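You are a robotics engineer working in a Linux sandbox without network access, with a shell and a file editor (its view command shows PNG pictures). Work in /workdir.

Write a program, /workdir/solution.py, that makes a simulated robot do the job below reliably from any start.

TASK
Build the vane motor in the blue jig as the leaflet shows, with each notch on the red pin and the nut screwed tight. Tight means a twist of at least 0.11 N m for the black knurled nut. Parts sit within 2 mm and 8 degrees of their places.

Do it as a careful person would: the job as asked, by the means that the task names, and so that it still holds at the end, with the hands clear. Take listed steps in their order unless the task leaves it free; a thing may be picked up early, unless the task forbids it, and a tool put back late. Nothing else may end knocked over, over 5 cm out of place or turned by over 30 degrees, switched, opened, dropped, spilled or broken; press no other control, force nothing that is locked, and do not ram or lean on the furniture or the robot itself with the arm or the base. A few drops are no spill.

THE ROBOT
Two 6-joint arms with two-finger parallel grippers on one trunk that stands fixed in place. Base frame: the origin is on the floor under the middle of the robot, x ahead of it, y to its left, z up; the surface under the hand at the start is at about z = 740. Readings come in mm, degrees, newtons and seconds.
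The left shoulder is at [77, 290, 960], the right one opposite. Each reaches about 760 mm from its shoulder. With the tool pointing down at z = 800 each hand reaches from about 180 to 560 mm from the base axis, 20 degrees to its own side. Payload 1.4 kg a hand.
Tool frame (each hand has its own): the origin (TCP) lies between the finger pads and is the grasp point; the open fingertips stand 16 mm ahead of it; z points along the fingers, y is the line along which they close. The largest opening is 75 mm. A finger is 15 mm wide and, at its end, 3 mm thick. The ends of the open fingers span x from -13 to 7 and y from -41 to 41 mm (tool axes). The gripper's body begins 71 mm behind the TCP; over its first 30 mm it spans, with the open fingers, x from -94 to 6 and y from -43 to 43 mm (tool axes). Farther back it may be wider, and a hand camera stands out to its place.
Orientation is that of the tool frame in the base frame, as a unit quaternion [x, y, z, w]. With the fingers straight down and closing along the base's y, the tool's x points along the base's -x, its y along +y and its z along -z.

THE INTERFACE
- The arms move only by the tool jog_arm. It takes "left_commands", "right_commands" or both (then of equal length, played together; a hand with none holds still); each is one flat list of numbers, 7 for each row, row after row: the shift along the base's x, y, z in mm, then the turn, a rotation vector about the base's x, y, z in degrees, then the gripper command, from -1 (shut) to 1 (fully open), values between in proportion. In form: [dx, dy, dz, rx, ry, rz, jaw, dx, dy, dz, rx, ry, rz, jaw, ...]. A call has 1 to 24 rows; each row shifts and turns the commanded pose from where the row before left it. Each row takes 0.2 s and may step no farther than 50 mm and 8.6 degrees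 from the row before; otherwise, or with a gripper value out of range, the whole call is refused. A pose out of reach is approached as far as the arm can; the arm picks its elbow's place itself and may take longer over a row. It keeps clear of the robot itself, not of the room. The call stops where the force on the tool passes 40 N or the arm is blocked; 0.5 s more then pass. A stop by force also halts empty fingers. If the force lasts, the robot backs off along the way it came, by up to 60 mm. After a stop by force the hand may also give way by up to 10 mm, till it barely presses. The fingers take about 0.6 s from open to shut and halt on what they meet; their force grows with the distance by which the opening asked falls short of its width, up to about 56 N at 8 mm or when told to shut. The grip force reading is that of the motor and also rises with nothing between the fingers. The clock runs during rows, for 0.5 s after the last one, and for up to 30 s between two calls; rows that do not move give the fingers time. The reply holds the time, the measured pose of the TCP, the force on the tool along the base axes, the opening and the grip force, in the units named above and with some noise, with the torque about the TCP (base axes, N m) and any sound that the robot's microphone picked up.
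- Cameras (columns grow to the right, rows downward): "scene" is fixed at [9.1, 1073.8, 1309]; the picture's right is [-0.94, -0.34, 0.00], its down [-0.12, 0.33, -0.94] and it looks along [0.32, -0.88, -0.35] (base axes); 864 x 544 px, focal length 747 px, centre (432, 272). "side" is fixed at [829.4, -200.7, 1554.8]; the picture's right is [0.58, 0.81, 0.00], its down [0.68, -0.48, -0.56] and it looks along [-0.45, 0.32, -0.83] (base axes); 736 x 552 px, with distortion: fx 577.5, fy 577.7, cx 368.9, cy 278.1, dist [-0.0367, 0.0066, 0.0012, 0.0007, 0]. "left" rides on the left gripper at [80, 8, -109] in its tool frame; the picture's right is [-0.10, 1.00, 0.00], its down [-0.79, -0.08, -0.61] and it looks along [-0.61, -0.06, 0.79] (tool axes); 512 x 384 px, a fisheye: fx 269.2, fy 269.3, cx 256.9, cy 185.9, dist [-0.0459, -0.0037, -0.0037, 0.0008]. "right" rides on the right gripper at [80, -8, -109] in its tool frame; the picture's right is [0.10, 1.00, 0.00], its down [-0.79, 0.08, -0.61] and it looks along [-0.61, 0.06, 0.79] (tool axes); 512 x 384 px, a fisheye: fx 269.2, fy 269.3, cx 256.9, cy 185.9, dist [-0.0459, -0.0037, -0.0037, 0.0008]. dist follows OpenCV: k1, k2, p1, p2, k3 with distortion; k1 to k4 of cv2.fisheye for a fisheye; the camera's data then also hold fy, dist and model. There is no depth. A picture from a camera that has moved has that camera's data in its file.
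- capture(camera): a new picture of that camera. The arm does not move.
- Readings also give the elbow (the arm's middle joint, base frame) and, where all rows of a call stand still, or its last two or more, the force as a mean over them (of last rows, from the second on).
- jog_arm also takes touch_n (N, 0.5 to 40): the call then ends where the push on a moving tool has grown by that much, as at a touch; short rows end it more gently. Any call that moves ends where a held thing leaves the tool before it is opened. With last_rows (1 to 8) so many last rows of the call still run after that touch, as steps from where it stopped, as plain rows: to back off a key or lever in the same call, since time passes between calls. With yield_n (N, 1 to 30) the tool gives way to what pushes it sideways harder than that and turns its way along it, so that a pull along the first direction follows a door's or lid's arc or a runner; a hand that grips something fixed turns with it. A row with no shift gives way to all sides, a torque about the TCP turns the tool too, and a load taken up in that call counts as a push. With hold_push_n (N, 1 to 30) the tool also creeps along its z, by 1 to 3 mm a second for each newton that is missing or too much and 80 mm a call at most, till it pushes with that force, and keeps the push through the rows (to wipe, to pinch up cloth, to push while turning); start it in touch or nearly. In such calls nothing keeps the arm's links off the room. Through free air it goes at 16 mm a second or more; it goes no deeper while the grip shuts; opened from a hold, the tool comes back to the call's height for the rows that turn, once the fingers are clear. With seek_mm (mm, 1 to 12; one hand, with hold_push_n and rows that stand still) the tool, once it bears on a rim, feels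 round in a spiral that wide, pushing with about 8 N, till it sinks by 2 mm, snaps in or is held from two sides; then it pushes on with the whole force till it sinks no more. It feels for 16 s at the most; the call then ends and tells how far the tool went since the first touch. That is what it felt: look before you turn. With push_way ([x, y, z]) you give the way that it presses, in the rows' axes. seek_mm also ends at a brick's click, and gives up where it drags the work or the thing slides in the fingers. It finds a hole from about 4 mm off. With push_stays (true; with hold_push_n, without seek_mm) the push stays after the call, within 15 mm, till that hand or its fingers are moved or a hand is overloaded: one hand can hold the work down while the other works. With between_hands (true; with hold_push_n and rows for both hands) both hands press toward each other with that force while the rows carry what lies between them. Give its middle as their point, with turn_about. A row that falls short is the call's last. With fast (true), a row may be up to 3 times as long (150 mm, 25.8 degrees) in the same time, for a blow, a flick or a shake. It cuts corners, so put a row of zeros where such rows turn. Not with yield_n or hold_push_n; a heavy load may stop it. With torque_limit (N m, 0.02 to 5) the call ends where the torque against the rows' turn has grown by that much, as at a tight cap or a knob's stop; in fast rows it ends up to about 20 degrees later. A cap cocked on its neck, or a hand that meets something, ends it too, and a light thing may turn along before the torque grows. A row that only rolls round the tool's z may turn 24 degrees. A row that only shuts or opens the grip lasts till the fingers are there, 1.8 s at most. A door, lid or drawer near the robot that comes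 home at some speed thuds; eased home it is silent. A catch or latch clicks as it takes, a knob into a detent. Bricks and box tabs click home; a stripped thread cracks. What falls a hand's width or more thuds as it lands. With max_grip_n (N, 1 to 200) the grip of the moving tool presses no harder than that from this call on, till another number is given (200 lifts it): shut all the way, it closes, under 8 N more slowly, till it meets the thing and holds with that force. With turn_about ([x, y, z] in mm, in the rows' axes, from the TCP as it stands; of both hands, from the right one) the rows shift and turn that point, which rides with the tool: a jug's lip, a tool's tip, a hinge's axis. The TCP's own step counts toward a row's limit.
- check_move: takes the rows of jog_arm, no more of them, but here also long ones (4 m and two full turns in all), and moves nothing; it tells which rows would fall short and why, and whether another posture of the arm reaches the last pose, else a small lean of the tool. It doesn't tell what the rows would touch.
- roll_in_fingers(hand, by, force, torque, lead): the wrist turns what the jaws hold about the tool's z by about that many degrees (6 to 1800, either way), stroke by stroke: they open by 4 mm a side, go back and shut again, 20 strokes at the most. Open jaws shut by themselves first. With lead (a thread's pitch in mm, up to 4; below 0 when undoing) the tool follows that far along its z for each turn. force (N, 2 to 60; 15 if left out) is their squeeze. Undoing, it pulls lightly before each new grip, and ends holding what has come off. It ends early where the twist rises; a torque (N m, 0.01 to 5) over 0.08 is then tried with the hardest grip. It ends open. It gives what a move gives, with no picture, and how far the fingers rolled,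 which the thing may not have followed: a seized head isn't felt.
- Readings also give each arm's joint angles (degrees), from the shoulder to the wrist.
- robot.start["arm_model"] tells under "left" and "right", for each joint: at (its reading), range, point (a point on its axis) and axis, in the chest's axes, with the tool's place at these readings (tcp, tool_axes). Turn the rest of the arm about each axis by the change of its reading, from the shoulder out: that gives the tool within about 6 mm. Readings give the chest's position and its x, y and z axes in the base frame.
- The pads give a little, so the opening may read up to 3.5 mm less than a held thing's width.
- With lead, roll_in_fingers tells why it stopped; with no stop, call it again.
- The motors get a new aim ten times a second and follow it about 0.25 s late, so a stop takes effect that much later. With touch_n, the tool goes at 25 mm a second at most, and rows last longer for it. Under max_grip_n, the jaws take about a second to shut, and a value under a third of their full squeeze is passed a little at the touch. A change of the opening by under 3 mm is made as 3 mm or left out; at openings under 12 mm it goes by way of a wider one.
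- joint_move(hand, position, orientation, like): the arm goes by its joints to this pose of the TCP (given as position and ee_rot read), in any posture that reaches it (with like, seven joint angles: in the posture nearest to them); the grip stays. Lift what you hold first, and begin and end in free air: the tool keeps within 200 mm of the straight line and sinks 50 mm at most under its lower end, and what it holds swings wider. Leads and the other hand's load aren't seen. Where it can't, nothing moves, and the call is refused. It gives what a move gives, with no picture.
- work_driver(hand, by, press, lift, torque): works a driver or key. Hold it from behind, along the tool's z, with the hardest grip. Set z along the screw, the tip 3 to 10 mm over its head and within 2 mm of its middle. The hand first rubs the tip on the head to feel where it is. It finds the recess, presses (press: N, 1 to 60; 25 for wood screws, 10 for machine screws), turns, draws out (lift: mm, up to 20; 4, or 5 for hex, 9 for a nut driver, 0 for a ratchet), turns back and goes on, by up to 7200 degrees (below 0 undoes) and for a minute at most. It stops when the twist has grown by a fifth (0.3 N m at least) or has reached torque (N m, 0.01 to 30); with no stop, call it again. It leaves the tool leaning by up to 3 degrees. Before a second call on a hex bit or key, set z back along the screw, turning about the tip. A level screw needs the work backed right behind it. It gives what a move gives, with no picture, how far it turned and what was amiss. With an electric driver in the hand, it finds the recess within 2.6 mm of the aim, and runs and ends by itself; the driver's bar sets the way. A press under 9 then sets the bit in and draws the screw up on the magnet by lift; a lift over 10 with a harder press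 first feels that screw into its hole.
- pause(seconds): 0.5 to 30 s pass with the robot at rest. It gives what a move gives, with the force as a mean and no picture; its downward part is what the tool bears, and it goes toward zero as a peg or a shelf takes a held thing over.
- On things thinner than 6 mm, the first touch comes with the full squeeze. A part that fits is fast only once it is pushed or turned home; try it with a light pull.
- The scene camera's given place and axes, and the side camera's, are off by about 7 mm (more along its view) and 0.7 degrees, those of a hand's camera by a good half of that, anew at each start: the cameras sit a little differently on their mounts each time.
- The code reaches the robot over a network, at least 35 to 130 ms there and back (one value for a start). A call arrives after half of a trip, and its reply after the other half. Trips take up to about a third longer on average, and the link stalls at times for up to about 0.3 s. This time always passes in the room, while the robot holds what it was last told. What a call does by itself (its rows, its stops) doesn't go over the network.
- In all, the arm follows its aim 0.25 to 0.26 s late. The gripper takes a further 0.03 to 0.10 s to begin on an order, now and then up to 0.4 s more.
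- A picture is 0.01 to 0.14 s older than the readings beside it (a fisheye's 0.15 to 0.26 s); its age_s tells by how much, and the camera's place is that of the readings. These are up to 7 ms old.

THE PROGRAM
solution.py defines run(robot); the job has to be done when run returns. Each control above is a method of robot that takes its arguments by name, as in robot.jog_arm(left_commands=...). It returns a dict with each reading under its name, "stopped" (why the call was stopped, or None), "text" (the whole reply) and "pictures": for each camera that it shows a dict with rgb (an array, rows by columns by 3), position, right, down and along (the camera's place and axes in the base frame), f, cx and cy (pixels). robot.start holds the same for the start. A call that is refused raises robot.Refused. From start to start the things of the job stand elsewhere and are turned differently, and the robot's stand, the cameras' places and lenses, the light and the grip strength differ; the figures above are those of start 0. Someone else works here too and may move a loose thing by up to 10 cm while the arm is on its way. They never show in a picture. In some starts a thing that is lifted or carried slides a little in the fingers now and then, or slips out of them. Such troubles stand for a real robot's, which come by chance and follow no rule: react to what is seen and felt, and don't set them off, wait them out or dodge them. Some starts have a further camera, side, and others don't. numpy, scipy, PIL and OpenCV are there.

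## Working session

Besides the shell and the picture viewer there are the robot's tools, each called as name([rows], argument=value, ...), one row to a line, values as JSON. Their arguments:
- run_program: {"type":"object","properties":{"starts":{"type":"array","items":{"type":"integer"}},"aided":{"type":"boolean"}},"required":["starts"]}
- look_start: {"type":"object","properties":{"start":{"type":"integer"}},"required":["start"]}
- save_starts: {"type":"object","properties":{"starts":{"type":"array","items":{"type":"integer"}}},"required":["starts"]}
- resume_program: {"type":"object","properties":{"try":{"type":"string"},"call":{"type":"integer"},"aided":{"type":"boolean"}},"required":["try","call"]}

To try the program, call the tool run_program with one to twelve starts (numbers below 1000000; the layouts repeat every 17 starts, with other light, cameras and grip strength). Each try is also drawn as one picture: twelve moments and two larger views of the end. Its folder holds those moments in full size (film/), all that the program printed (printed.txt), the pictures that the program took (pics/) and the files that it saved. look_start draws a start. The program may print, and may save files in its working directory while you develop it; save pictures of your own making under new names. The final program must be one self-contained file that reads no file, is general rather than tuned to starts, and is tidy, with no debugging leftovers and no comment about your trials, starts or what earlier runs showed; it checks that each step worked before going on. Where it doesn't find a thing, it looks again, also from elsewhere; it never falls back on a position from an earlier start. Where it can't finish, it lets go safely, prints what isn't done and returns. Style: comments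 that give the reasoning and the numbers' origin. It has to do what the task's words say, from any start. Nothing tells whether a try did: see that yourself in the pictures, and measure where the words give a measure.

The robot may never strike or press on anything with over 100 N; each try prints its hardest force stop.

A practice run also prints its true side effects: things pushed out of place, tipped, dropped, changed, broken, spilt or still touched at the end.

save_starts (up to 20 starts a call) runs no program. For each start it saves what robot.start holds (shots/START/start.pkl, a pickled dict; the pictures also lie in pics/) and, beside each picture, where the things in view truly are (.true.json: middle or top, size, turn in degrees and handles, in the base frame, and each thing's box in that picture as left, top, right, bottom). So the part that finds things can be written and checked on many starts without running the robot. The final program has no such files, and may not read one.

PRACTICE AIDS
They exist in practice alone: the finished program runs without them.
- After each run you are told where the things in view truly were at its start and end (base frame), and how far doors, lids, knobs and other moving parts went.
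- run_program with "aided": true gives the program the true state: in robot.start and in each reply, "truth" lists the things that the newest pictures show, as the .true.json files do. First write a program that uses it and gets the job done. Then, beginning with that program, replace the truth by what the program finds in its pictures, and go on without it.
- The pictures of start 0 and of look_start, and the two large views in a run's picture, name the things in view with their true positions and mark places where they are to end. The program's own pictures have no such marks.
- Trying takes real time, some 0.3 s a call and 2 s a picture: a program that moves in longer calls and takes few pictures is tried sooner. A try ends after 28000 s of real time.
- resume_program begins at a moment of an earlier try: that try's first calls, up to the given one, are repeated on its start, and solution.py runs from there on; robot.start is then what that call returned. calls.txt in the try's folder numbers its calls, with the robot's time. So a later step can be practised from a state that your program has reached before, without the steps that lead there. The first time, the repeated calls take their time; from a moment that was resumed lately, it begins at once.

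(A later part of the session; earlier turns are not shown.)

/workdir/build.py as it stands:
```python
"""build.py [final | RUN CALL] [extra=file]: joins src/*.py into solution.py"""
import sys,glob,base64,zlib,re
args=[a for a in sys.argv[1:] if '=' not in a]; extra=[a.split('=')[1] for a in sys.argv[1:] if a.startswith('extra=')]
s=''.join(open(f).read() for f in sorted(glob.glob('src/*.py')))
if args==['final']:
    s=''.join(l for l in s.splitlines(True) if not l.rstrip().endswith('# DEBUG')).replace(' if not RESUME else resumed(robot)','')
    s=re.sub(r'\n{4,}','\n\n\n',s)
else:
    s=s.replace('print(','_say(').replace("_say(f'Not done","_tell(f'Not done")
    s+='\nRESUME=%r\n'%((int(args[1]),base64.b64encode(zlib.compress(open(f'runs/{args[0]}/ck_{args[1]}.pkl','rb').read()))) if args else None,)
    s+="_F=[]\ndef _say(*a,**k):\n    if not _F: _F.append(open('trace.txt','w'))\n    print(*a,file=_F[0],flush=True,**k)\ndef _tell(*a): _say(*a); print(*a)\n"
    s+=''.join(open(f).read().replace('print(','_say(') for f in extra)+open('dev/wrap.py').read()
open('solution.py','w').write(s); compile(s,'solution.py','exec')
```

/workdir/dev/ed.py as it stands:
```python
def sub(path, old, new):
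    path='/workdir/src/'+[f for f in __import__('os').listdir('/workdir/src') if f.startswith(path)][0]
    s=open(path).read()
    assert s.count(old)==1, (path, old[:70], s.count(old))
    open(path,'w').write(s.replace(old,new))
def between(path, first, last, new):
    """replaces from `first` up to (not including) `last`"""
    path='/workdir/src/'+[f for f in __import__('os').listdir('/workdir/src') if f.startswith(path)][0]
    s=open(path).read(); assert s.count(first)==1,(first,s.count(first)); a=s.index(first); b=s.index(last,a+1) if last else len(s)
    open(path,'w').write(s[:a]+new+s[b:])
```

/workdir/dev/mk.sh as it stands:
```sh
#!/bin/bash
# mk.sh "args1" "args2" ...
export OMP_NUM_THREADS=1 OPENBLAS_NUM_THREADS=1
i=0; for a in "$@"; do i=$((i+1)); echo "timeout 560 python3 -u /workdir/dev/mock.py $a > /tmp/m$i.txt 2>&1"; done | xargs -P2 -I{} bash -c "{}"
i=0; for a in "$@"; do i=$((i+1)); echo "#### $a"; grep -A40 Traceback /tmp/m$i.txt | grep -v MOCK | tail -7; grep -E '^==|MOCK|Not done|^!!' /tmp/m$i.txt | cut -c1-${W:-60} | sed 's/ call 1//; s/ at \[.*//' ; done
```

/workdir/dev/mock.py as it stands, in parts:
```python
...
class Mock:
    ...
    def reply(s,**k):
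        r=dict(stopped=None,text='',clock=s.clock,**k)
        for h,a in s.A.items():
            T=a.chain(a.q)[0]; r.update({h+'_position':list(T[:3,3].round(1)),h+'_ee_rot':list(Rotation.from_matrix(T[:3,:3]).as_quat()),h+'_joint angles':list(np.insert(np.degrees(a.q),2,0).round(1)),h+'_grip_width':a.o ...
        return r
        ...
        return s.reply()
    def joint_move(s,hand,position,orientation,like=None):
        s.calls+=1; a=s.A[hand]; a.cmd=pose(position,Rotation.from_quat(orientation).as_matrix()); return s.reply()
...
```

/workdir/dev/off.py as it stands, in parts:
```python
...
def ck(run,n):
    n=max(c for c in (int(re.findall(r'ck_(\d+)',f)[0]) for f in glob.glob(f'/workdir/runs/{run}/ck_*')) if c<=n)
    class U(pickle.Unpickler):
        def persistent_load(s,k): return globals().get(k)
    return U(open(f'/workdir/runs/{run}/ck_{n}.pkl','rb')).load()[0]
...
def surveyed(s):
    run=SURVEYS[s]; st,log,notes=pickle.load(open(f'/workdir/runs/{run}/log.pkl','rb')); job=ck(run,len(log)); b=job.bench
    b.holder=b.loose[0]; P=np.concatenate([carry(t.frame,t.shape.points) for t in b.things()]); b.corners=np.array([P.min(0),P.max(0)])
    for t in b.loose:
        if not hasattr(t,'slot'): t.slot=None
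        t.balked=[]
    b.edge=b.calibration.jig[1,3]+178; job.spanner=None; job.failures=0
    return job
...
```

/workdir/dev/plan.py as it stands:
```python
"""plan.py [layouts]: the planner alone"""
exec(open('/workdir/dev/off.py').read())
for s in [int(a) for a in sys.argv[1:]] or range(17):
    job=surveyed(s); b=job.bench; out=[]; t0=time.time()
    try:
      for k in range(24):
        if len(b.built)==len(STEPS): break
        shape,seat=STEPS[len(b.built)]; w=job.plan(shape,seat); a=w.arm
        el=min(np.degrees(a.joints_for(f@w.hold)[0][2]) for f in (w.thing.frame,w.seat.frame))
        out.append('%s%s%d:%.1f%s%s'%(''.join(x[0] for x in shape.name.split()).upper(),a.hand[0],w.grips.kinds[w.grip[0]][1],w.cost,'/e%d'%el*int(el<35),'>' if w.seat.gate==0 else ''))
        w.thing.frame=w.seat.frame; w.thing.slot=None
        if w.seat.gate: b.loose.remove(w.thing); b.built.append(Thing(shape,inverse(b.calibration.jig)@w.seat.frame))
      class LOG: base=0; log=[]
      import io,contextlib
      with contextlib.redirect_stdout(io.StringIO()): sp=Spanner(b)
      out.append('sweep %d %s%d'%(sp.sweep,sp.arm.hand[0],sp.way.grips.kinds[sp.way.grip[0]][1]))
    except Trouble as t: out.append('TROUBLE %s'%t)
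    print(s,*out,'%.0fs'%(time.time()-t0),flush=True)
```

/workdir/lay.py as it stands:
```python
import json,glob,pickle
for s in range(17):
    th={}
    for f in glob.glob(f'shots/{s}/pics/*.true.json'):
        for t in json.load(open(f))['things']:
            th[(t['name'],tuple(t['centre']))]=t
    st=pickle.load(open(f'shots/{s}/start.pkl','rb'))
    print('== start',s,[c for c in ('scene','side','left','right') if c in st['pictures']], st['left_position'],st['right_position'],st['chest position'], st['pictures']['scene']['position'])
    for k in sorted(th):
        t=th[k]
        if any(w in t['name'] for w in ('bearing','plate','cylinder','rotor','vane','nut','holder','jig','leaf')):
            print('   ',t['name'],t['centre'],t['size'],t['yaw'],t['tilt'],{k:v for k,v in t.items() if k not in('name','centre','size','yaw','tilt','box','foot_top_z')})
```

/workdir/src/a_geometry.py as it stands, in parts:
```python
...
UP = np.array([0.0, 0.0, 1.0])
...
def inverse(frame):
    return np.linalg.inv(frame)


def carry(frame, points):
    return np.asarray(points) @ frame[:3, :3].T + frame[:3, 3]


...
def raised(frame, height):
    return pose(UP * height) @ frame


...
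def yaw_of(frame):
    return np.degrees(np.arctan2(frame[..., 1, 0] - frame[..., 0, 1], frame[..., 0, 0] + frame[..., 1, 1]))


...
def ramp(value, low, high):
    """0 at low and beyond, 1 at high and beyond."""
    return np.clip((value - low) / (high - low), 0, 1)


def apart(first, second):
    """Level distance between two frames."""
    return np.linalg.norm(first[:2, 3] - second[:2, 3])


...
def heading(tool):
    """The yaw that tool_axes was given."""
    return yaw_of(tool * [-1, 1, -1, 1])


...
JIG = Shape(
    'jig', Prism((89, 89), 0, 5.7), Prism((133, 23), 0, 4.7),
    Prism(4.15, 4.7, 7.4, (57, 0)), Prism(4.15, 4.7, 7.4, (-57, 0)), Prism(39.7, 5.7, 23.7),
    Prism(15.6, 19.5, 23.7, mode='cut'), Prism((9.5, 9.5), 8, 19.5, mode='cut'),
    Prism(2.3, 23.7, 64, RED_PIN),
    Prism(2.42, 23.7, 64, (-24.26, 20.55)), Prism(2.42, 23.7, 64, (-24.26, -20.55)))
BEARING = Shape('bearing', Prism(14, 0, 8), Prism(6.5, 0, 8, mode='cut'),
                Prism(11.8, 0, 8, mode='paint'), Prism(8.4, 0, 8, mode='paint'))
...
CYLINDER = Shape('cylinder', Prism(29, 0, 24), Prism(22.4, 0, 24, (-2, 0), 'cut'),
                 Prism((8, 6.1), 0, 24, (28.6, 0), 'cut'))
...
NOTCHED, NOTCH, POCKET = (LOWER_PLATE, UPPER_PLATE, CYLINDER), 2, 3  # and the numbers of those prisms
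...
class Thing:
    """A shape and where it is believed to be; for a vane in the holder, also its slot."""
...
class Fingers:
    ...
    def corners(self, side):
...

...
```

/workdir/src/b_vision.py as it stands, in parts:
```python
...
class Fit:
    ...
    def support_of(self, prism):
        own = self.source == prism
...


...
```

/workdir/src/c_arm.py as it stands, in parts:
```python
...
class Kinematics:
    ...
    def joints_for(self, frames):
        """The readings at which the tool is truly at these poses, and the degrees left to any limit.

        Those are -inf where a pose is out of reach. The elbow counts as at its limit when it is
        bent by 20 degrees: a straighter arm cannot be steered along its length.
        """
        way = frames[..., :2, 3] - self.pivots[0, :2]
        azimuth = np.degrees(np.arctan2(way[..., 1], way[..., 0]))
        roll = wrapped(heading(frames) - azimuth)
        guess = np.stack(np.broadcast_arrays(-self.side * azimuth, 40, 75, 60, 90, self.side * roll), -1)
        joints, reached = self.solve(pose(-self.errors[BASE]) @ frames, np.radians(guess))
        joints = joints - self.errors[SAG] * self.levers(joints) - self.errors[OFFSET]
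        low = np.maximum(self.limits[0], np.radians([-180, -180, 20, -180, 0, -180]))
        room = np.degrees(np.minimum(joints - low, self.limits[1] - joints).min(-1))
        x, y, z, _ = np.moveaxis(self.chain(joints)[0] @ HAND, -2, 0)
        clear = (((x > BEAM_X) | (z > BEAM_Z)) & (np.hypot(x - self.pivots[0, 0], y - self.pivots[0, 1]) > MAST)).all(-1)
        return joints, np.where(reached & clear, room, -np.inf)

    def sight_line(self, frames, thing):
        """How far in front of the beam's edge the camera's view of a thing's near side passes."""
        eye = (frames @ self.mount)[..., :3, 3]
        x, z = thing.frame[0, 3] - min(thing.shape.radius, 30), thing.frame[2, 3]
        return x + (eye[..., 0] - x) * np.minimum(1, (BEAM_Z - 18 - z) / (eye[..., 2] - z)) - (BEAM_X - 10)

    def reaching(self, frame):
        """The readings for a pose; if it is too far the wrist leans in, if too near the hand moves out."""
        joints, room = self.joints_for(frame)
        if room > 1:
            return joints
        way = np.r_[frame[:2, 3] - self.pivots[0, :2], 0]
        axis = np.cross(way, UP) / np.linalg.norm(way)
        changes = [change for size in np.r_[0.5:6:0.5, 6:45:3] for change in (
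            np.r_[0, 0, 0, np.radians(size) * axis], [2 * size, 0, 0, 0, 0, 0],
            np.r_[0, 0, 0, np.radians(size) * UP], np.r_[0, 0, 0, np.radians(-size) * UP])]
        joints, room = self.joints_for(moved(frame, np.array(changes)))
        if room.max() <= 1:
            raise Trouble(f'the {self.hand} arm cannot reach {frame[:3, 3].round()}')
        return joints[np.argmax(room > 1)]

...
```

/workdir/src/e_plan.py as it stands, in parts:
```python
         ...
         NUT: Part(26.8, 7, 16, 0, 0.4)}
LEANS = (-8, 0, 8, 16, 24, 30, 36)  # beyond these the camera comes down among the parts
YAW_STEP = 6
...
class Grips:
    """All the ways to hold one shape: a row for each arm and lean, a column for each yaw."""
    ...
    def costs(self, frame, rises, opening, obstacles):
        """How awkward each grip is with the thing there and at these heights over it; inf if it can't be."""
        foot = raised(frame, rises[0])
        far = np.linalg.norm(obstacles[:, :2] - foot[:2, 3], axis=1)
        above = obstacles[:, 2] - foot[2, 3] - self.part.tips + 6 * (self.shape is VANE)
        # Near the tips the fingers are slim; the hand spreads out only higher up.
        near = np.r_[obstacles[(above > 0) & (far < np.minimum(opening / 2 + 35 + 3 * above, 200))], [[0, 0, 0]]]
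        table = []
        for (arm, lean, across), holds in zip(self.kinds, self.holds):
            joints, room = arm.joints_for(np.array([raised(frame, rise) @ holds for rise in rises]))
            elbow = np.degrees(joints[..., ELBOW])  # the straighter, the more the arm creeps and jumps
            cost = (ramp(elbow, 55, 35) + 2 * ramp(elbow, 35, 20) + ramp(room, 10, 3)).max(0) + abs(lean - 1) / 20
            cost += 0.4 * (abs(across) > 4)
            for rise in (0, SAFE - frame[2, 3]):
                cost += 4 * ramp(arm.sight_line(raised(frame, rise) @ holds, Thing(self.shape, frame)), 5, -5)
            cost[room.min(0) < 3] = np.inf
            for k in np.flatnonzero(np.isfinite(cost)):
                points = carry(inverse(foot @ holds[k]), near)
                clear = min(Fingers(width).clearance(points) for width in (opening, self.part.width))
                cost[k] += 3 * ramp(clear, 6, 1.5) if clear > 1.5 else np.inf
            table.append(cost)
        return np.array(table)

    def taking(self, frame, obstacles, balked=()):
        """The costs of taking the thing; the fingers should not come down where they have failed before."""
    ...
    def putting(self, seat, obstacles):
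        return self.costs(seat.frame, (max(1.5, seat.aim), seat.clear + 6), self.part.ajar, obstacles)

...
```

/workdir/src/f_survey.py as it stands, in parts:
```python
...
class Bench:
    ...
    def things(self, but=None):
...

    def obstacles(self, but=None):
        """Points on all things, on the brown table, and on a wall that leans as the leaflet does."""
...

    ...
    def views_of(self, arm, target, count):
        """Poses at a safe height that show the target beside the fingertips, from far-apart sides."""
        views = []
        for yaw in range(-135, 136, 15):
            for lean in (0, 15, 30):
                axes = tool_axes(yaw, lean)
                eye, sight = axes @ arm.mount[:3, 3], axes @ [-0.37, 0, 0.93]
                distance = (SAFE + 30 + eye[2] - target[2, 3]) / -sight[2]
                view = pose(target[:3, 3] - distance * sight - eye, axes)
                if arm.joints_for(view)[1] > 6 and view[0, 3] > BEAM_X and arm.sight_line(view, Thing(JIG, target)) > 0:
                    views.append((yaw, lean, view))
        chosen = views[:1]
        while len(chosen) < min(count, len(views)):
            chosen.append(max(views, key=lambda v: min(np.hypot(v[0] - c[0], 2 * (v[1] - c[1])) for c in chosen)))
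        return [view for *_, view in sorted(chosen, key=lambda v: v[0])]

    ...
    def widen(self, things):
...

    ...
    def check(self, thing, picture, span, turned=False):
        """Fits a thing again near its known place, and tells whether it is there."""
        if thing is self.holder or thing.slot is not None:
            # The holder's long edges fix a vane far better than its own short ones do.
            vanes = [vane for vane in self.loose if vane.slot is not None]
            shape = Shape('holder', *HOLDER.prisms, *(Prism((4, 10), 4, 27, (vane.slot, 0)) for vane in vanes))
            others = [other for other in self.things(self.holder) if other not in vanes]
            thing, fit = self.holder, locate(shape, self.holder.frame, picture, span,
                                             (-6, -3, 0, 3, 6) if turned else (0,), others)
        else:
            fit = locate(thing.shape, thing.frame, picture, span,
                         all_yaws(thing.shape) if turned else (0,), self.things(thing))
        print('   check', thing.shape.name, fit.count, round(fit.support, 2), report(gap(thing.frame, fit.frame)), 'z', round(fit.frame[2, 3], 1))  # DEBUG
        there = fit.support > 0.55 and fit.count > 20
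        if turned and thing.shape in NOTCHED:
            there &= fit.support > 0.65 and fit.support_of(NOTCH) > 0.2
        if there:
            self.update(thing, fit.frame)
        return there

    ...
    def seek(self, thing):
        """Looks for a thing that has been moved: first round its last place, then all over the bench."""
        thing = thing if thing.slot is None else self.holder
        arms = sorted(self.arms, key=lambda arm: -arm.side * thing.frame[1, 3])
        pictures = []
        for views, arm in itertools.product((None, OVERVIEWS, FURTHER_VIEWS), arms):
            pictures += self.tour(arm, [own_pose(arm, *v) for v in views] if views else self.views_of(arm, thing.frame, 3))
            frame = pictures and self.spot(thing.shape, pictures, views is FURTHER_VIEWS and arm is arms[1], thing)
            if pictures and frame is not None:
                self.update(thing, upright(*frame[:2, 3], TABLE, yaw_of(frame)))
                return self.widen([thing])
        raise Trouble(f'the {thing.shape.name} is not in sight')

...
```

```bash
cd /workdir && sed -i 's/bent by 20 degrees: a/bent by 12 degrees: a/; s/\[-180, -180, 20, -180, 0, -180\]/[-180, -180, 12, -180, 0, -180]/' src/c_arm.py && export OMP_NUM_THREADS=1 OPENBLAS_NUM_THREADS=1; (python3 dev/plan.py 6 7 > /tmp/p1 2>&1 &  python3 dev/plan.py 8 11 > /tmp/p2 2>&1; wait); cat /tmp/p1 /tmp/p2; cat > dev/t44.py <<'E'
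exec(open('/workdir/dev/off.py').read())
for job in (surveyed(4),ck('026_start140',93)):
    b=job.bench; t=[t for t in b.loose if t.shape is CYLINDER][0]; print(t.frame[:3,3],yaw_of(t.frame),[(o.shape.name,o.frame[:2,3].round()) for o in b.things() if apart(o.frame,t.frame)<150])
    g=Grips(job.arms,CYLINDER); C=g.taking(t.frame,b.obstacles(t))
    for (arm,lean,_),c,h in zip(g.kinds,C,g.holds):
        print(arm.hand[0],lean,{round(heading(t.frame@h[k])):round(float(c[k]),1) for k in np.flatnonzero(np.isfinite(c))})
E
python3 dev/t44.py; python3 lay.py | grep -E 'start|cylinder|rotor|bearing|nut|plate' | awk '/start/{s=$3} !/start/{print s,$0}' | grep -E '\[(1[0-9][0-9]|2[0-4][0-9])\.0, ' | cut -c1-70
```

```text
6 Bl30:3.1 LPl0:0.1 Rr0:3.2> Rl0:0.1 Cl0:0.1 Vl8:2.2 Vl16:2.8 Vl0:3.1 Vr30:4.4 UPl36:5.1/e33 TROUBLE no arm can bring the bearing to the jig 16s
7 Bl0:0.3 LPl0:0.1 Rl0:0.1 Cl0:0.1 Vl0:2.1 Vl8:2.2 Vr30:4.1 Vr30:4.4 UPl16:3.2/e32 TROUBLE no arm can bring the bearing to the jig 17s
8 Bl0:0.1 LPl0:0.1 Rl0:0.1 Cl0:0.5 Vl0:1.0 Vl0:1.1 Vl0:1.5 Vr30:4.4 UPl0:3.2> UPl0:0.1 TROUBLE no arm can bring the bearing to the jig 16s
11 Br8:1.0 LPl0:0.1 Rr0:0.8 Cr8:1.2 Vr8:2.5 Vr8:2.7 Vl16:3.3 Vl24:4.3 UPl0:0.1 TROUBLE no arm can bring the bearing to the jig 12s
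[176.88  17.86 740.  ] 63.46881760420769 [('cylinder', array([177.,  18.])), ('rotor', array([226., 112.])), ('nut', array([ 244., -112.])), ('vane', array([252., -12.])), ('vane', array([286., -16.])), ('vane', array([319., -19.]))]
l -8 {-9: 8.4, -3: 8.4, 3: 8.4, 9: 8.4}
l 0 {}
l 8 {}
l 16 {}
l 24 {}
l 30 {}
l 36 {}
r -8 {-15: 8.4, -9: 8.4, -3: 8.4, 3: 8.4, 9: 8.4, 15: 8.4}
r 0 {}
r 8 {}
r 16 {}
r 24 {}
r 30 {}
r 36 {}
[173.5   19.73 740.  ] 72.0500664722992 [('cylinder', array([173.,  20.])), ('nut', array([ 244., -113.])), ('vane', array([250., -17.])), ('vane', array([284., -21.]))]
l -8 {-6: 8.4, 0: 8.4, 6: 8.4}
l 0 {}
l 8 {}
l 16 {}
l 24 {}
l 30 {}
l 36 {}
r -8 {-12: 8.4, -6: 8.4, 0: 8.4, 6: 8.4, 12: 8.4, 18: 8.4}
r 0 {}
r 8 {}
r 16 {}
r 24 {}
r 30 {}
r 36 {}
4     dark motor cylinder [193.0, 15.0, 752.0] [58.0, 58.0, 24.0] -112
4     slotted rotor [246.0, 108.0, 778.0] [40.0, 40.0, 76.0] -23.0 0 {
5     bronze end plate [238.0, 113.0, 745.0] [58.0, 58.0, 10.0] -105.0
9     ball bearing [207.0, -13.0, 744.0] [28.0, 28.0, 8.0] 155.0 0 {}
9     black knurled nut [233.0, 52.0, 748.0] [27.0, 27.0, 16.0] 56.0 0
9     dark motor cylinder [233.0, 128.0, 752.0] [58.0, 58.0, 24.0] 156
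9     slotted rotor [228.0, -102.0, 778.0] [40.0, 40.0, 76.0] -169.0 0
16     ball bearing [226.0, 4.0, 744.0] [28.0, 28.0, 8.0] -119.0 0 {}
```

```bash
cd /workdir && cat > /tmp/e2.py <<'E'
exec(open('/workdir/dev/ed.py').read())
between('c','    def sight_line(','    def reaching(','''    def hidden(self, frames, thing):
        """The share of a thing's top that the beam's edge (x = 157, z = 850 in pictures) hides from the camera."""
        x, _, z = np.moveaxis((frames @ self.mount)[..., :3, 3], -1, 0)
        middle, radius = carry(thing.frame, UP * thing.shape.high[2]), thing.shape.radius + 5
        return ramp(157 + (157 - x) * (850 - middle[2]) / np.maximum(z - 850, 1), middle[0] - radius, middle[0] + radius)

''')
sub('e','''cost += 4 * ramp(arm.sight_line(raised(frame, rise) @ holds, Thing(self.shape, frame)), 5, -5)''','''cost += 6 * arm.hidden(raised(frame, rise) @ holds, Thing(self.shape, frame))''')
sub('f','''arm.sight_line(view, Thing(JIG, target)) > 0''','''arm.hidden(view, Thing(BEARING, target)) == 0''')
sub('e','LEANS = (-8, 0,','LEANS = (-24, -16, -8, 0,')
E
python3 /tmp/e2.py; python3 dev/t44.py; cat > dev/t45.py <<'E'
exec(open('/workdir/dev/off.py').read())
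for s in (6,7,8,11):
    job=surveyed(s); b=job.bench; g=Grips(job.arms,BEARING); print(s,b.corners.round(),b.calibration.jig[:2,3])
    for t in b.loose:
        if t.shape is BEARING: print('  ',t.frame[:3,3],g.taking(t.frame,b.obstacles(t)).min(),g.taking(t.frame,np.zeros((1,3))).min(),[(o.shape.name,o.frame[:2,3].round()) for o in b.things(t) if apart(o.frame,t.frame)<90])
E
python3 dev/t45.py
```

```text
[176.88  17.86 740.  ] 63.46881760420769 [('cylinder', array([177.,  18.])), ('rotor', array([226., 112.])), ('nut', array([ 244., -112.])), ('vane', array([252., -12.])), ('vane', array([286., -16.])), ('vane', array([319., -19.]))]
l -24 {-9: 4.0, -3: 5.8, 3: 4.8, 9: 6.1}
l -16 {-9: 7.8, -3: 8.1, 3: 8.3, 9: 8.4}
l -8 {-9: 9.9, -3: 9.9, 3: 10.0, 9: 10.0}
l 0 {}
l 8 {}
l 16 {}
l 24 {}
l 30 {}
l 36 {}
r -24 {-15: 4.5, -9: 4.4, -3: 6.0, 3: 4.6, 9: 5.5}
r -16 {-15: 8.2, -9: 8.2, -3: 8.2, 3: 8.0, 9: 7.7, 15: 9.1}
r -8 {-15: 9.9, -9: 10.0, -3: 10.0, 3: 9.9, 9: 9.8, 15: 9.7}
r 0 {}
r 8 {}
r 16 {}
r 24 {}
r 30 {}
r 36 {}
[173.5   19.73 740.  ] 72.0500664722992 [('cylinder', array([173.,  20.])), ('nut', array([ 244., -113.])), ('vane', array([250., -17.])), ('vane', array([284., -21.]))]
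l -24 {-6: 6.3, 0: 6.3, 6: 6.0}
l -16 {-6: 9.7, 0: 9.8, 6: 9.8}
l -8 {-6: 10.5, 0: 10.5, 6: 10.6}
l 0 {}
l 8 {}
l 16 {}
l 24 {}
l 30 {}
l 36 {}
r -24 {-12: 7.0, -6: 6.4, 0: 6.1, 6: 5.4, 12: 5.7, 18: 5.5}
r -16 {-12: 9.7, -6: 9.7, 0: 9.6, 6: 9.3, 12: 9.0, 18: 8.6}
r -8 {-12: 10.5, -6: 10.5, 0: 10.5, 6: 10.4, 12: 10.3, 18: 10.2}
r 0 {}
r 8 {}
r 16 {}
r 24 {}
r 30 {}
r 36 {}
6 [[ 268. -224.  740.]
 [ 611.  203.  816.]] [491.43  60.61]
   [583.86  22.67 740.  ] 1.5538125098952302 1.5538125098952302 [('upper plate', array([582., 111.]))]
   [ 392.82 -171.    740.  ] 0.05 0.05 []
7 [[ 256. -210.  740.]
 [ 583.  236.  816.]] [462.09  99.83]
   [555.37 149.81 740.  ] 0.27292266858644715 0.05 [('upper plate', array([554.,  63.]))]
   [385.  25. 740.] 10.475221330463748 0.05 [('rotor', array([372.,  46.])), ('vane', array([390., -52.]))]
8 [[ 293. -196.  740.]
 [ 577.  278.  816.]] [444.09 110.97]
   [400.39 216.45 740.  ] 0.05 0.05 [('lower plate', array([330., 225.])), ('upper plate', array([482., 249.]))]
   [ 531.91 -182.06  740.  ] 0.05 0.05 []
11 [[ 289. -264.  740.]
 [ 564.  156.  816.]] [458.04  -8.82]
   [549.5  59.  740. ] 1.15 0.9872097435313552 [('upper plate', array([507., 127.]))]
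   [ 512.23 -249.62  740.  ] 0.05 0.05 []
```

```bash
cd /workdir && cat > /tmp/e3.py <<'E'
exec(open('/workdir/dev/ed.py').read())
sub('e','(max(1.5, seat.aim), seat.clear + 6)','(max(1.5, seat.loose - 2.5), seat.clear + 6)')
sub('e','(above > 0) &','(above > 0.1) &')
E
python3 /tmp/e3.py; export OMP_NUM_THREADS=1 OPENBLAS_NUM_THREADS=1; (python3 dev/plan.py 0 1 2 3 4 5 6 7 8 > /tmp/p1 2>&1 &  python3 dev/plan.py 9 10 11 12 13 14 15 16 > /tmp/p2 2>&1; wait); cat /tmp/p1 /tmp/p2
```

```text
0 Bl0:0.1 LPl0:0.1 Rl0:0.1 Cl0:0.1 Vl0:2.4 Vl8:2.6 Vr36:5.1 Vr36:5.2 UPl0:3.2> UPl0:0.1 Br0:3.2> Bl0:0.1 Nr30:3.4 sweep 200 l8 40s
1 Bl0:0.1 LPl0:0.1 Rr-16:5.4> Rl0:0.1 Cl8:0.9 Vl8:2.2 Vl16:3.1 Vr36:5.5 Vr36:6.3 UPl24:2.3 Br0:3.2> Bl0:0.1 Nl0:0.1 sweep 200 l8 37s
2 Br8:1.3 LPr24:2.3 Rr0:1.0 Cl30:6.9> Cr0:1.0 Vr0:1.4 Vr16:3.1 Vr8:3.2 Vr24:4.3 UPl30:6.5> UPr0:0.1 Br30:2.9 Nr0:0.1 sweep 200 r8 33s
3 Br8:1.1 LPl0:0.5 Rr0:0.9 Cr8:1.5 Vr8:2.7 Vr16:2.9 Vr-16:3.2 Vr24:4.3 UPl0:0.2 Bl0:1.5 Nl0:0.1 sweep 200 l8 16s
4 Bl0:0.4 LPl0:0.1 Rl0:0.1 Cl-24:8.3> Cl0:0.1 Vl0:0.9 Vl0:0.9 Vr-8:2.4 Vr8:2.7 UPl0:0.1 Bl0:0.1 Nl0:0.1 sweep 200 l0 23s
5 Bl0:0.1 LPl0:0.1 Rr16:1.9 Cl0:0.1 Vl0:0.9 Vl0:1.3 Vl0:1.7 Vl24:4.3 UPr0:3.2> UPl0:0.1 Bl0:0.1 Nr0:1.2 sweep 200 l0 28s
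6 Bl-24:3.1 LPl0:0.1 Rr0:3.2> Rl0:0.1 Cl0:0.1 Vl8:2.2 Vl16:2.8 Vl0:3.1 Vr30:4.4 UPl36:5.1/e33 Bl30:3.2 Nl-8:0.9 sweep 200 l8 29s
7 Bl0:0.3 LPl0:0.1 Rl0:0.1 Cl0:0.1 Vl0:2.1 Vl8:2.2 Vr30:4.1 Vr30:4.4 UPl16:3.2/e32 Bl0:0.1 Nr30:2.9 sweep 200 l0 30s
8 Bl0:0.1 LPl0:0.1 Rl0:0.1 Cl0:0.5 Vl0:1.0 Vl0:1.1 Vl0:1.5 Vr30:4.4 UPl0:3.2> UPl0:0.1 Br30:2.9 Nl0:0.1 sweep 200 l0 18s
9 Br8:1.1 LPl0:0.1 Rl0:0.1 Cl0:3.2> Cl0:0.1 Vl0:0.9 Vl0:0.9 Vl0:2.3 Vr24:4.3 UPl16:1.9 Bl-16:1.7 Nl-8:0.9 sweep 200 l0 25s
10 Bl36:3.6 LPl-8:1.9 Rr24:2.6 Cl0:5.2> Cr-8:2.1 Vr-8:2.1 Vl24:4.3 Vl24:5.4 Vl24:5.7 UPl0:5.7> UPr-8:1.5 Br24:2.7 Nr-8:1.5 sweep 132 l30 31s
11 Br8:1.0 LPl0:0.1 Rr0:0.8 Cr8:1.2 Vr8:2.5 Vr8:2.7 Vr-16:3.1 Vl24:4.3 UPl0:0.1 Bl-8:2.0 Nr0:0.1 sweep 200 l8 17s
12 Bl0:0.1 LPl0:0.1 Rr0:3.2> Rl0:0.1 Cl24:5.9> Cl0:0.2 Vl0:1.3 Vl8:2.4 Vl16:3.1 Vl24:4.3 UPl0:0.6 Bl0:0.1 Nl36:4.1 sweep 200 l8 29s
13 Bl0:0.1 LPl0:0.1 Rl0:0.1 Cl0:0.1 Vl0:0.9 Vl0:0.9 Vl0:1.3 Vl24:4.3 UPl8:0.7 Bl8:1.4 Nl8:1.2 sweep 200 l0 17s
14 Bl8:0.7 LPl0:0.1 Rl0:0.1 Cl0:0.1 Vl8:2.2 Vl16:3.1 Vl24:4.3 Vl24:6.4 UPl0:0.1 Bl24:2.3 Nr0:4.0> Nl0:0.1 sweep 200 l8 33s
15 Bl0:0.1 LPl0:0.1 Rl24:2.6 Cl0:0.1 Vl8:1.7 Vl0:2.2 Vl8:2.7 Vl24:4.3 UPl0:0.1 Bl24:2.8 Nr30:3.0 sweep 200 l0 19s
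16 Bl0:0.1 LPl0:0.1 Rl8:1.1 Cl8:0.7 Vl0:0.9 Vl0:0.9 Vl0:1.3 Vr-16:3.2 UPl0:0.1 Bl-8:0.9 Nl0:0.1 sweep 200 l0 18s
```

```bash
cd /workdir && cat > /tmp/e4.py <<'E'
exec(open('/workdir/dev/ed.py').read())
sub('e','''            cost = (ramp(elbow, 55, 35) + 2 * ramp(elbow, 35, 20) + ramp(room, 10, 3)).max(0) + abs(lean - 1) / 20
            cost += 0.4 * (abs(across) > 4)
''','''            cost = (ramp(elbow, 55, 35) + 2 * ramp(elbow, 35, 20) + ramp(room, 10, 3)).max(0)
            cost += abs(lean - 1) / 20 + 1.5 * ramp(lean, -8, -24) + 0.4 * (abs(across) > 4)
''')
s=open('/workdir/dev/mock.py').read()
s=s.replace("    def joint_move(s,","    def pause(s,seconds): s.calls+=1; s.clock+=seconds; return s.reply()\n    def joint_move(s,")
open('/workdir/dev/mock.py','w').write(s)
E
python3 /tmp/e4.py; W=110 dev/mk.sh "4" "7 slip=plate"
```

```text
#### 4
== bearing left (0, 1.0) cost 0.1
== lower plate left (0, 1.0) cost 0.2
== lower plate left (8, 1.6666666666666665) cost 0.7
== rotor left (0, 1.0) cost 0.1
== cylinder left (-16, -0.33333333333333326) cost 5.9
== vane left (0, 3) cost 0.9
== vane left (0, 3) cost 0.9
== vane left (0, 3) cost 2.1
== vane right (-8, 6) cost 2.6
== upper plate left (0, 1.0) cost 0.1
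!! the upper plate is not where it was
== upper plate left (0, 1.0) cost 1.3
!! the upper plate is not where it was
== upper plate left (0, 1.0) cost 4.1
!! the upper plate is not where it was
== upper plate left (8, 1.6666666666666665) cost 7.0
== bearing left (0, 1.0) cost 0.1
== nut left (0, 1.0) cost 0.1
== spanner left (0, 1.0) cost 0 sweep 200
!! the nut does not get tight
MOCK calls 742 clock 1511 cpu 164 screw 2304 [('bearing', [0.0, 0.0, 63.0]), ('lower plate', [0.0, 0.0, 24.0])
#### 7 slip=plate
== bearing left (0, 1.0) cost 0.8
== bearing left (8, 1.6666666666666665) cost 1.3
== lower plate left (8, 1.6666666666666665) cost 0.7
MOCK slipped [454.36 230.95 740.  ]
!! the lower plate is not in the fingers
Not done: fit the lower plate, fit the rotor, fit the cylinder, fit the vane, fit the vane, fit the vane, fit 
MOCK calls 89 clock 127 cpu 63 screw 0 [('bearing', [0.0, 0.0, 21.0]), ('jig', [0.0, 0.0, 0.0])]
```

```bash
cd /workdir && grep -A22 -m1 '== upper plate' /tmp/m1.txt | cut -c1-170; echo; tail -22 /tmp/m2.txt | cut -c1-260; grep stroke /tmp/m1.txt | sed -n 10,16p | cut -c1-150
```

```text
== upper plate call 1 left (0, 1.0) cost 0.1 at [444. 217.] to [344. 106. 798.] yaws [-111, -103]
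   check bearing 222 0.95 [-0.3  0.1 -1.1  0.  -0.   0. ] z 738.9
   check upper plate 158 0.94 [-0.6 -2.9 -2.2 -0.1  0.1  6. ] z 737.8
!! the upper plate is not where it was
    upper plate [443.5 215.5] 0.84 [(np.float64(0.93), 78), (np.float64(0.96), 87)] 1.57
== upper plate call 1 left (0, 1.0) cost 1.3 at [444. 216.] to [344. 106. 798.] yaws [-75, -73]
   check bearing 221 0.95 [ 0.5 -0.4 -0.3 -0.  -0.  -0. ] z 738.5
   check upper plate 157 0.93 [ 0.  -1.5 -2.4 -0.1 -0.  -3. ] z 737.6
!! the upper plate is not where it was
    upper plate [442.  215.5] 0.84 [(np.float64(0.92), 78), (np.float64(0.97), 87)] 1.66
== upper plate call 1 left (0, 1.0) cost 4.1 at [443. 216.] to [344. 106. 798.] yaws [-105, -103]
   check bearing 222 0.95 [-0.4 -0.3 -0.7  0.  -0.   0. ] z 737.8
   check upper plate 157 0.96 [-0.4 -1.7 -2.4 -0.   0.   0. ] z 737.6
!! the upper plate is not where it was
    upper plate [442.  215.5] 0.84 [(np.float64(0.95), 84), (np.float64(0.96), 87)] 1.61
== upper plate call 1 left (8, 1.6666666666666665) cost 7.0 at [444. 216.] to [344. 106. 798.] yaws [-69, -67]
   check bearing 222 0.93 [ 0.5 -0.2 -0.1 -0.  -0.  -0. ] z 737.8
   check upper plate 175 0.96 [ 0.1 -1.3 -1.9 -0.  -0.1 -0.1] z 738.1
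   check upper plate 252 0.98 [-0.4  0.5  1.   0.   0.  -2.7] z 739.1
   at [-0.  -0.   0.1] [ 0.  -0.  -0.1]
   gripped 56.7 56
   held 231 0.98 [ 0.1  0.  -0.4  0.   0.1 -0.1] total [ 0.1  0.  -0.3 -0.   0.1 -0.1] anew
   held 230 0.97 [ 0.  -0.  -0.2  0.2 -0.1 -0. ] total [ 0.1 -0.  -0.5  0.2 -0.  -0.1] 

   held 151 0.97 [-0.  -0.  -0.  -0.1 -0.   0. ] total [-0.3 -0.  -0.  -0.1 -0.1  0.1] anew
   held 151 0.96 [-0.   0.  -0.  -0.1 -0.   0. ] total [-0.3 -0.  -0.1 -0.2 -0.1  0.2] 
   jig 566 0.93 [ 0.1 -0.  -0.3 -0.  -0.  -0. ] tilt 0.03
   held 151 0.97 [-0.  -0.  -0.  -0.  -0.1  0. ] total [-0.3 -0.  -0.  -0.1 -0.2  0.1] 
   jig 599 0.95 [ 0.  0. -0. -0.  0. -0.] tilt 0.03
  over 3 [ 0.4  0.7  8.   0.1 -0.1  0. ] [0. 0.]  
  peck [ 0.2  0.5 -0.8  0.1  0.5  0. ] [0, 0, 0]
   held 151 0.97 [-0.  -0.  -0.  -0.  -0.1  0. ] total [-0.3 -0.  -0.  -0.1 -0.2  0.1] 
   jig 579 0.94 [ 0. -0. -0. -0. -0. -0.] tilt 0.09
   jig 634 0.89 [-0.1  0.  -0.   0.   0.   0. ] tilt 0.03
  placed 154 0.97 [-0.  -0.3  0.3 -0.3  0.  -0. ] []
== lower plate call 1 left (8, 1.6666666666666665) cost 0.7 at [446. 199.] to [475.  94. 764.] yaws [-78, -91]
   check lower plate 156 0.97 [ 0.1 -0.8 -2.1  0.1  0.1 -0.7] z 737.9
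   check lower plate 205 0.97 [-0.1  0.5  1.   0.1 -0.   0. ] z 738.8
   at [-0.2  0.1 -0. ] [0. 0. 0.]
   gripped 56.7 56
   held 170 0.97 [ 0.1 -0.  -0.2  0.   0.2  0.1] total [-0.1 -0.  -0.2  0.   0.2  0.1] anew
MOCK slipped [454.36 230.95 740.  ]
!! the lower plate is not in the fingers
    lower plate [460.  224.5] 0.84 [(np.float64(0.96), 96), (np.float64(0.97), 102)] 1.8
Not done: fit the lower plate, fit the rotor, fit the cylinder, fit the vane, fit the vane, fit the vane, fit the vane, fit the upper plate, fit the bearing, fit the nut, tighten the nut. Stopped because no arm can bring the lower plate to the jig.
MOCK calls 89 clock 127 cpu 63 screw 0 [('bearing', [0.0, 0.0, 21.0]), ('jig', [0.0, 0.0, 0.0])]
   stroke 200 [ -0.   -0.    6.2  -0.    0.2 160.1] [0, 0, 0] 0 25.5 40 None
   stroke 200 [  0.2  -0.1   5.8   0.    0.2 160. ] [0, 0, 0] 0 25.5 40 None
   stroke 200 [  0.1  -0.2   5.8   0.    0.2 160. ] [0, 0, 0] 0 25.5 40 None
   stroke 200 [  0.1  -0.2   5.8  -0.1   0.2 160. ] [0, 0, 0] 0 25.5 40 None
   stroke 200 [  0.   -0.2   5.5  -0.    0.2 160. ] [0, 0, 0] 0 25.5 40 None
   stroke 200 [ -0.   -0.2   5.3  -0.1   0.2 160. ] [0, 0, 0] 0 25.5 40 None
   stroke 200 [ -0.1  -0.1   5.3   0.    0.2 160. ] [0, 0, 0] 0 25.5 40 None
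```

```bash
cd /workdir && cat > /tmp/e5.py <<'E'
exec(open('/workdir/dev/ed.py').read())
sub('f','''        if turned and thing.shape in NOTCHED:
            there &= fit.support > 0.65 and fit.support_of(NOTCH) > 0.2
''','''        if turned and thing.shape in NOTCHED:  # a faint notch is believed only where it was seen before
            as_before = abs(yaw_of(inverse(thing.frame) @ fit.frame)) < 10
            there &= fit.support > 0.65 and (fit.support_of(NOTCH) > 0.2 or as_before)
''')
sub('f','''round(fit.frame[2, 3], 1))  # DEBUG
        there''','''round(fit.frame[2, 3], 1), 'notch', round(fit.support_of(NOTCH), 2))  # DEBUG
        there''')
sub('f','''                return self.widen([thing])
''','''                self.edge = max(self.edge, carry(thing.frame, thing.shape.points)[:, 1].max())
                return self.widen([thing])
''')
E
python3 /tmp/e5.py; python3 build.py
```

```text
(no output)
```

run_program(starts=[154,157,159,161], aided=true)

```text
start 154: the program ran to its end; ended at 891 s after 431 calls; force stops 0; side effects: none; picture: runs/028_start154/film.png
truly, at the start (base frame, mm): ball bearing middle [322.0, -99.0, 744.0], turned -117.0 degrees; bronze end plate middle [358.0, 225.0, 745.0], turned -86.0 degrees; ball bearing middle [454.0, -171.0, 744.0], turned 55.0 degrees; bronze end plate middle [586.0, 159.0, 745.0], turned -17.0 degrees; dark motor cylinder middle [395.0, 93.0, 752.0], turned -53.0 degrees; slotted rotor middle [578.0, -128.0, 778.0], turned 1.0 degrees; fibre vane middle [525.0, -29.0, 755.0], turned -91.0 degrees; fibre vane middle [491.0, -29.0, 755.0], turned -91.0 degrees; fibre vane middle [457.0, -28.0, 755.0], turned -91.0 degrees; fibre vane middle [423.0, -27.0,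 755.0], turned -91.0 degrees; black knurled nut middle [495.0, 192.0, 748.0], turned 79.0 degrees; nylon parts holder middle [503.0, -29.0, 756.0], turned 89.0 degrees; fine P400 sanding disc middle [590.0, 373.0, 761.0], turned 115.0 degrees; yellow-taped bundle middle [185.0, -480.0, 758.0], turned -179.0 degrees
truly, at the end (base frame, mm): ball bearing middle [500.0, 100.0, 765.0], turned 89.0 degrees; bronze end plate middle [500.0, 100.0, 769.0], turned -90.0 degrees; ball bearing middle [500.0, 100.0, 807.0], turned 145.0 degrees; bronze end plate middle [500.0, 100.0, 803.0], turned -88.0 degrees; dark motor cylinder middle [500.0, 101.0, 786.0], turned -90.0 degrees; slotted rotor middle [500.0, 100.0, 786.0], turned 86.0 degrees; fibre vane middle [499.0, 82.0, 785.0], turned -93.0 degrees; fibre vane middle [483.0, 101.0, 785.0], turned 176.0 degrees; fibre vane middle [515.0, 99.0, 785.0], turned -2.0 degrees; fibre vane middle [501.0, 116.0, 785.0], turned 87.0 degrees; black knurled nut middle [500.0, 100.0, 819.0], turned -145.0 degrees; yellow-taped bundle middle [185.0, -480.0, 758.0], turned -179.0 degrees; red-taped bundle middle [115.0, -480.0, 758.0], turned -180.0 degrees; blue-taped bundle middle [45.0, -480.0, 758.0], turned 179.0 degrees; blue tray middle [420.0, 572.0, 771.0], turned -90.0 degrees; fine P400 sanding disc middle [590.0, 373.0, 761.0], turned 115.0 degrees
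truly, parts that move: brown tube carton left top flap turns from 90 (shut) to 0 (open) degrees: 0 at the start, 0 to 0 on the way, 0 at the end
calls 431 cpu 130

start 157: the program ran to its end; ended at 135 s after 83 calls; force stops 2, the hardest at 40 N; side effects: none; picture: runs/028_start157/film.png
truly, at the start (base frame, mm): ball bearing middle [433.0, 141.0, 744.0], turned -159.0 degrees; bronze end plate middle [339.0, 217.0, 745.0], turned -75.0 degrees; ball bearing middle [319.0, -101.0, 744.0], turned 79.0 degrees; bronze end plate middle [438.0, 221.0, 745.0], turned -95.0 degrees; dark motor cylinder middle [193.0, 15.0, 752.0], turned -112.0 degrees; slotted rotor middle [246.0, 108.0, 778.0], turned -23.0 degrees; fibre vane middle [369.0, -33.0, 755.0], turned -97.0 degrees; fibre vane middle [335.0, -28.0, 755.0], turned -97.0 degrees; fibre vane middle [301.0, -24.0, 755.0], turned -97.0 degrees; fibre vane middle [267.0, -20.0, 755.0], turned -97.0 degrees; black knurled nut middle [256.0, -117.0, 748.0], turned -57.0 degrees; nylon parts holder middle [347.0, -30.0, 756.0], turned 83.0 degrees; leaflet middle [597.0, 3.0, 873.0], turned -91.0 degrees; fine P400 sanding disc middle [440.0, 373.0, 761.0], turned 115.0 degrees; medium P240 sanding disc middle [585.0, 369.0, 761.0], turned 95.0 degrees
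truly, at the end (base frame, mm): ball bearing middle [433.0, 141.0, 744.0], turned -159.0 degrees; bronze end plate middle [339.0, 217.0, 745.0], turned -75.0 degrees; ball bearing middle [319.0, -101.0, 744.0], turned 79.0 degrees; bronze end plate middle [438.0, 221.0, 745.0], turned -95.0 degrees; dark motor cylinder middle [193.0, 15.0, 752.0], turned -112.0 degrees; slotted rotor middle [246.0, 108.0, 778.0], turned -23.0 degrees; fibre vane middle [369.0, -33.0, 755.0], turned -97.0 degrees; fibre vane middle [335.0, -28.0, 755.0], turned -97.0 degrees; fibre vane middle [301.0, -24.0, 755.0], turned -97.0 degrees; fibre vane middle [267.0, -20.0, 755.0], turned -97.0 degrees; black knurled nut middle [256.0, -117.0, 748.0], turned -57.0 degrees; fine P400 sanding disc middle [440.0, 373.0, 761.0], turned 115.0 degrees; blue tray middle [270.0, 572.0, 771.0], turned -90.0 degrees; wooden bar holder middle [453.0, 572.0, 768.0], turned -90.0 degrees; nylon parts holder middle [347.0, -30.0, 756.0], turned 83.0 degrees; medium P240 sanding disc middle [585.0, 369.0, 761.0], turned 95.0 degrees
Not done: fit the bearing, fit the lower plate, fit the rotor, fit the cylinder, fit the vane, fit the vane, fit the vane, fit the vane, fit the upper plate, fit the bearing, fit the nut, tighten the nut. Stopped because the jig is not in sight.
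calls 83 cpu 13

start 159: the program ran to its end; ended at 617 s after 332 calls; force stops 3, the hardest at 40 N; side effects: none; picture: runs/028_start159/film.png
truly, at the start (base frame, mm): ball bearing middle [396.0, -180.0, 744.0], turned -59.0 degrees; bronze end plate middle [478.0, 164.0, 745.0], turned -105.0 degrees; ball bearing middle [591.0, 11.0, 744.0], turned -156.0 degrees; bronze end plate middle [591.0, 98.0, 745.0], turned 57.0 degrees; dark motor cylinder middle [308.0, 115.0, 752.0], turned 87.0 degrees; slotted rotor middle [486.0, -214.0, 778.0], turned -144.0 degrees; fibre vane middle [458.0, -73.0, 755.0], turned -96.0 degrees; fibre vane middle [424.0, -69.0, 755.0], turned -96.0 degrees; fibre vane middle [390.0, -65.0, 755.0], turned -96.0 degrees; fibre vane middle [357.0, -62.0, 755.0], turned -96.0 degrees; black knurled nut middle [422.0, 96.0, 748.0], turned 16.0 degrees; nylon parts holder middle [436.0, -71.0, 756.0], turned 84.0 degrees; fine P400 sanding disc middle [590.0, 323.0, 761.0], turned 115.0 degrees
truly, at the end (base frame, mm): ball bearing middle [500.0, 50.0, 765.0], turned -125.0 degrees; bronze end plate middle [500.0, 50.0, 769.0], turned -90.0 degrees; ball bearing middle [591.0, 11.0, 744.0], turned -156.0 degrees; bronze end plate middle [597.0, 95.0, 745.0], turned 60.0 degrees; dark motor cylinder middle [499.0, 50.0, 786.0], turned -90.0 degrees; slotted rotor middle [500.0, 50.0, 786.0], turned -90.0 degrees; fibre vane middle [483.0, 50.0, 785.0], turned 180.0 degrees; fibre vane middle [516.0, 50.0, 785.0], turned 0.0 degrees; fibre vane middle [500.0, 35.0, 785.0], turned -90.0 degrees; fibre vane middle [500.0, 65.0, 785.0], turned 92.0 degrees; black knurled nut middle [422.0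, 96.0, 748.0], turned 16.0 degrees; fine P400 sanding disc middle [590.0, 323.0, 761.0], turned 115.0 degrees; nylon parts holder middle [436.0, -71.0, 756.0], turned 83.0 degrees; leaflet middle [749.0, 0.0, 873.0], turned -90.0 degrees; medium P240 sanding disc middle [735.0, 319.0, 761.0], turned 95.0 degrees; yellow-taped bundle middle [185.0, -530.0, 758.0], turned -179.0 degrees
Not done: fit the upper plate, fit the bearing, fit the nut, tighten the nut. Stopped because the left arm fell short: stopped in row 6 (left hand): the force on the tool passed its limit at 40 N (the readings are from after the stop); the commanded pose is now the measured one.
Not done: take the hands away. Stopped because the left arm fell short: stopped in row 5 (left hand): the force on the tool passed its limit at 40 N (the readings are from after the stop); the commanded pose is now the measured one.
calls 332 cpu 140

start 161: the program ran to its end; ended at 776 s after 363 calls; force stops 0; side effects: none; picture: runs/028_start161/film.png
truly, at the start (base frame, mm): ball bearing middle [529.0, -197.0, 744.0], turned 69.0 degrees; bronze end plate middle [341.0, 217.0, 745.0], turned -70.0 degrees; ball bearing middle [411.0, 204.0, 744.0], turned -179.0 degrees; bronze end plate middle [493.0, 234.0, 745.0], turned 22.0 degrees; dark motor cylinder middle [537.0, 84.0, 752.0], turned 71.0 degrees; slotted rotor middle [319.0, 99.0, 778.0], turned 39.0 degrees; fibre vane middle [502.0, -41.0, 755.0], turned -106.0 degrees; fibre vane middle [469.0, -32.0, 755.0], turned -106.0 degrees; fibre vane middle [436.0, -23.0, 755.0], turned -106.0 degrees; fibre vane middle [403.0, -13.0, 755.0], turned -106.0 degrees; black knurled nut middle [307.0, -111.0, 748.0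], turned 176.0 degrees; nylon parts holder middle [480.0, -35.0, 756.0], turned 74.0 degrees; fine P400 sanding disc middle [540.0, 373.0, 761.0], turned 115.0 degrees; leaflet middle [694.0, 56.0, 873.0], turned -90.0 degrees
truly, at the end (base frame, mm): ball bearing middle [450.0, 100.0, 807.0], turned 159.0 degrees; bronze end plate middle [450.0, 100.0, 769.0], turned -90.0 degrees; ball bearing middle [450.0, 100.0, 765.0], turned 27.0 degrees; bronze end plate middle [450.0, 100.0, 803.0], turned -90.0 degrees; dark motor cylinder middle [450.0, 100.0, 786.0], turned -90.0 degrees; slotted rotor middle [450.0, 100.0, 786.0], turned 86.0 degrees; fibre vane middle [433.0, 102.0, 785.0], turned 176.0 degrees; fibre vane middle [464.0, 99.0, 785.0], turned 176.0 degrees; fibre vane middle [449.0, 85.0, 785.0], turned 86.0 degrees; fibre vane middle [451.0, 115.0, 785.0], turned 86.0 degrees; black knurled nut middle [450.0, 100.0, 819.0], turned -97.0 degrees; yellow-taped bundle middle [135.0, -480.0, 758.0], turned -179.0 degrees; red-taped bundle middle [65.0, -480.0, 758.0], turned -180.0 degrees; blue tray middle [370.0, 572.0, 771.0], turned -90.0 degrees; fine P400 sanding disc middle [540.0, 373.0, 761.0], turned 115.0 degrees; wooden bar holder middle [553.0, 572.0, 768.0], turned -90.0 degrees
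calls 363 cpu 110
```

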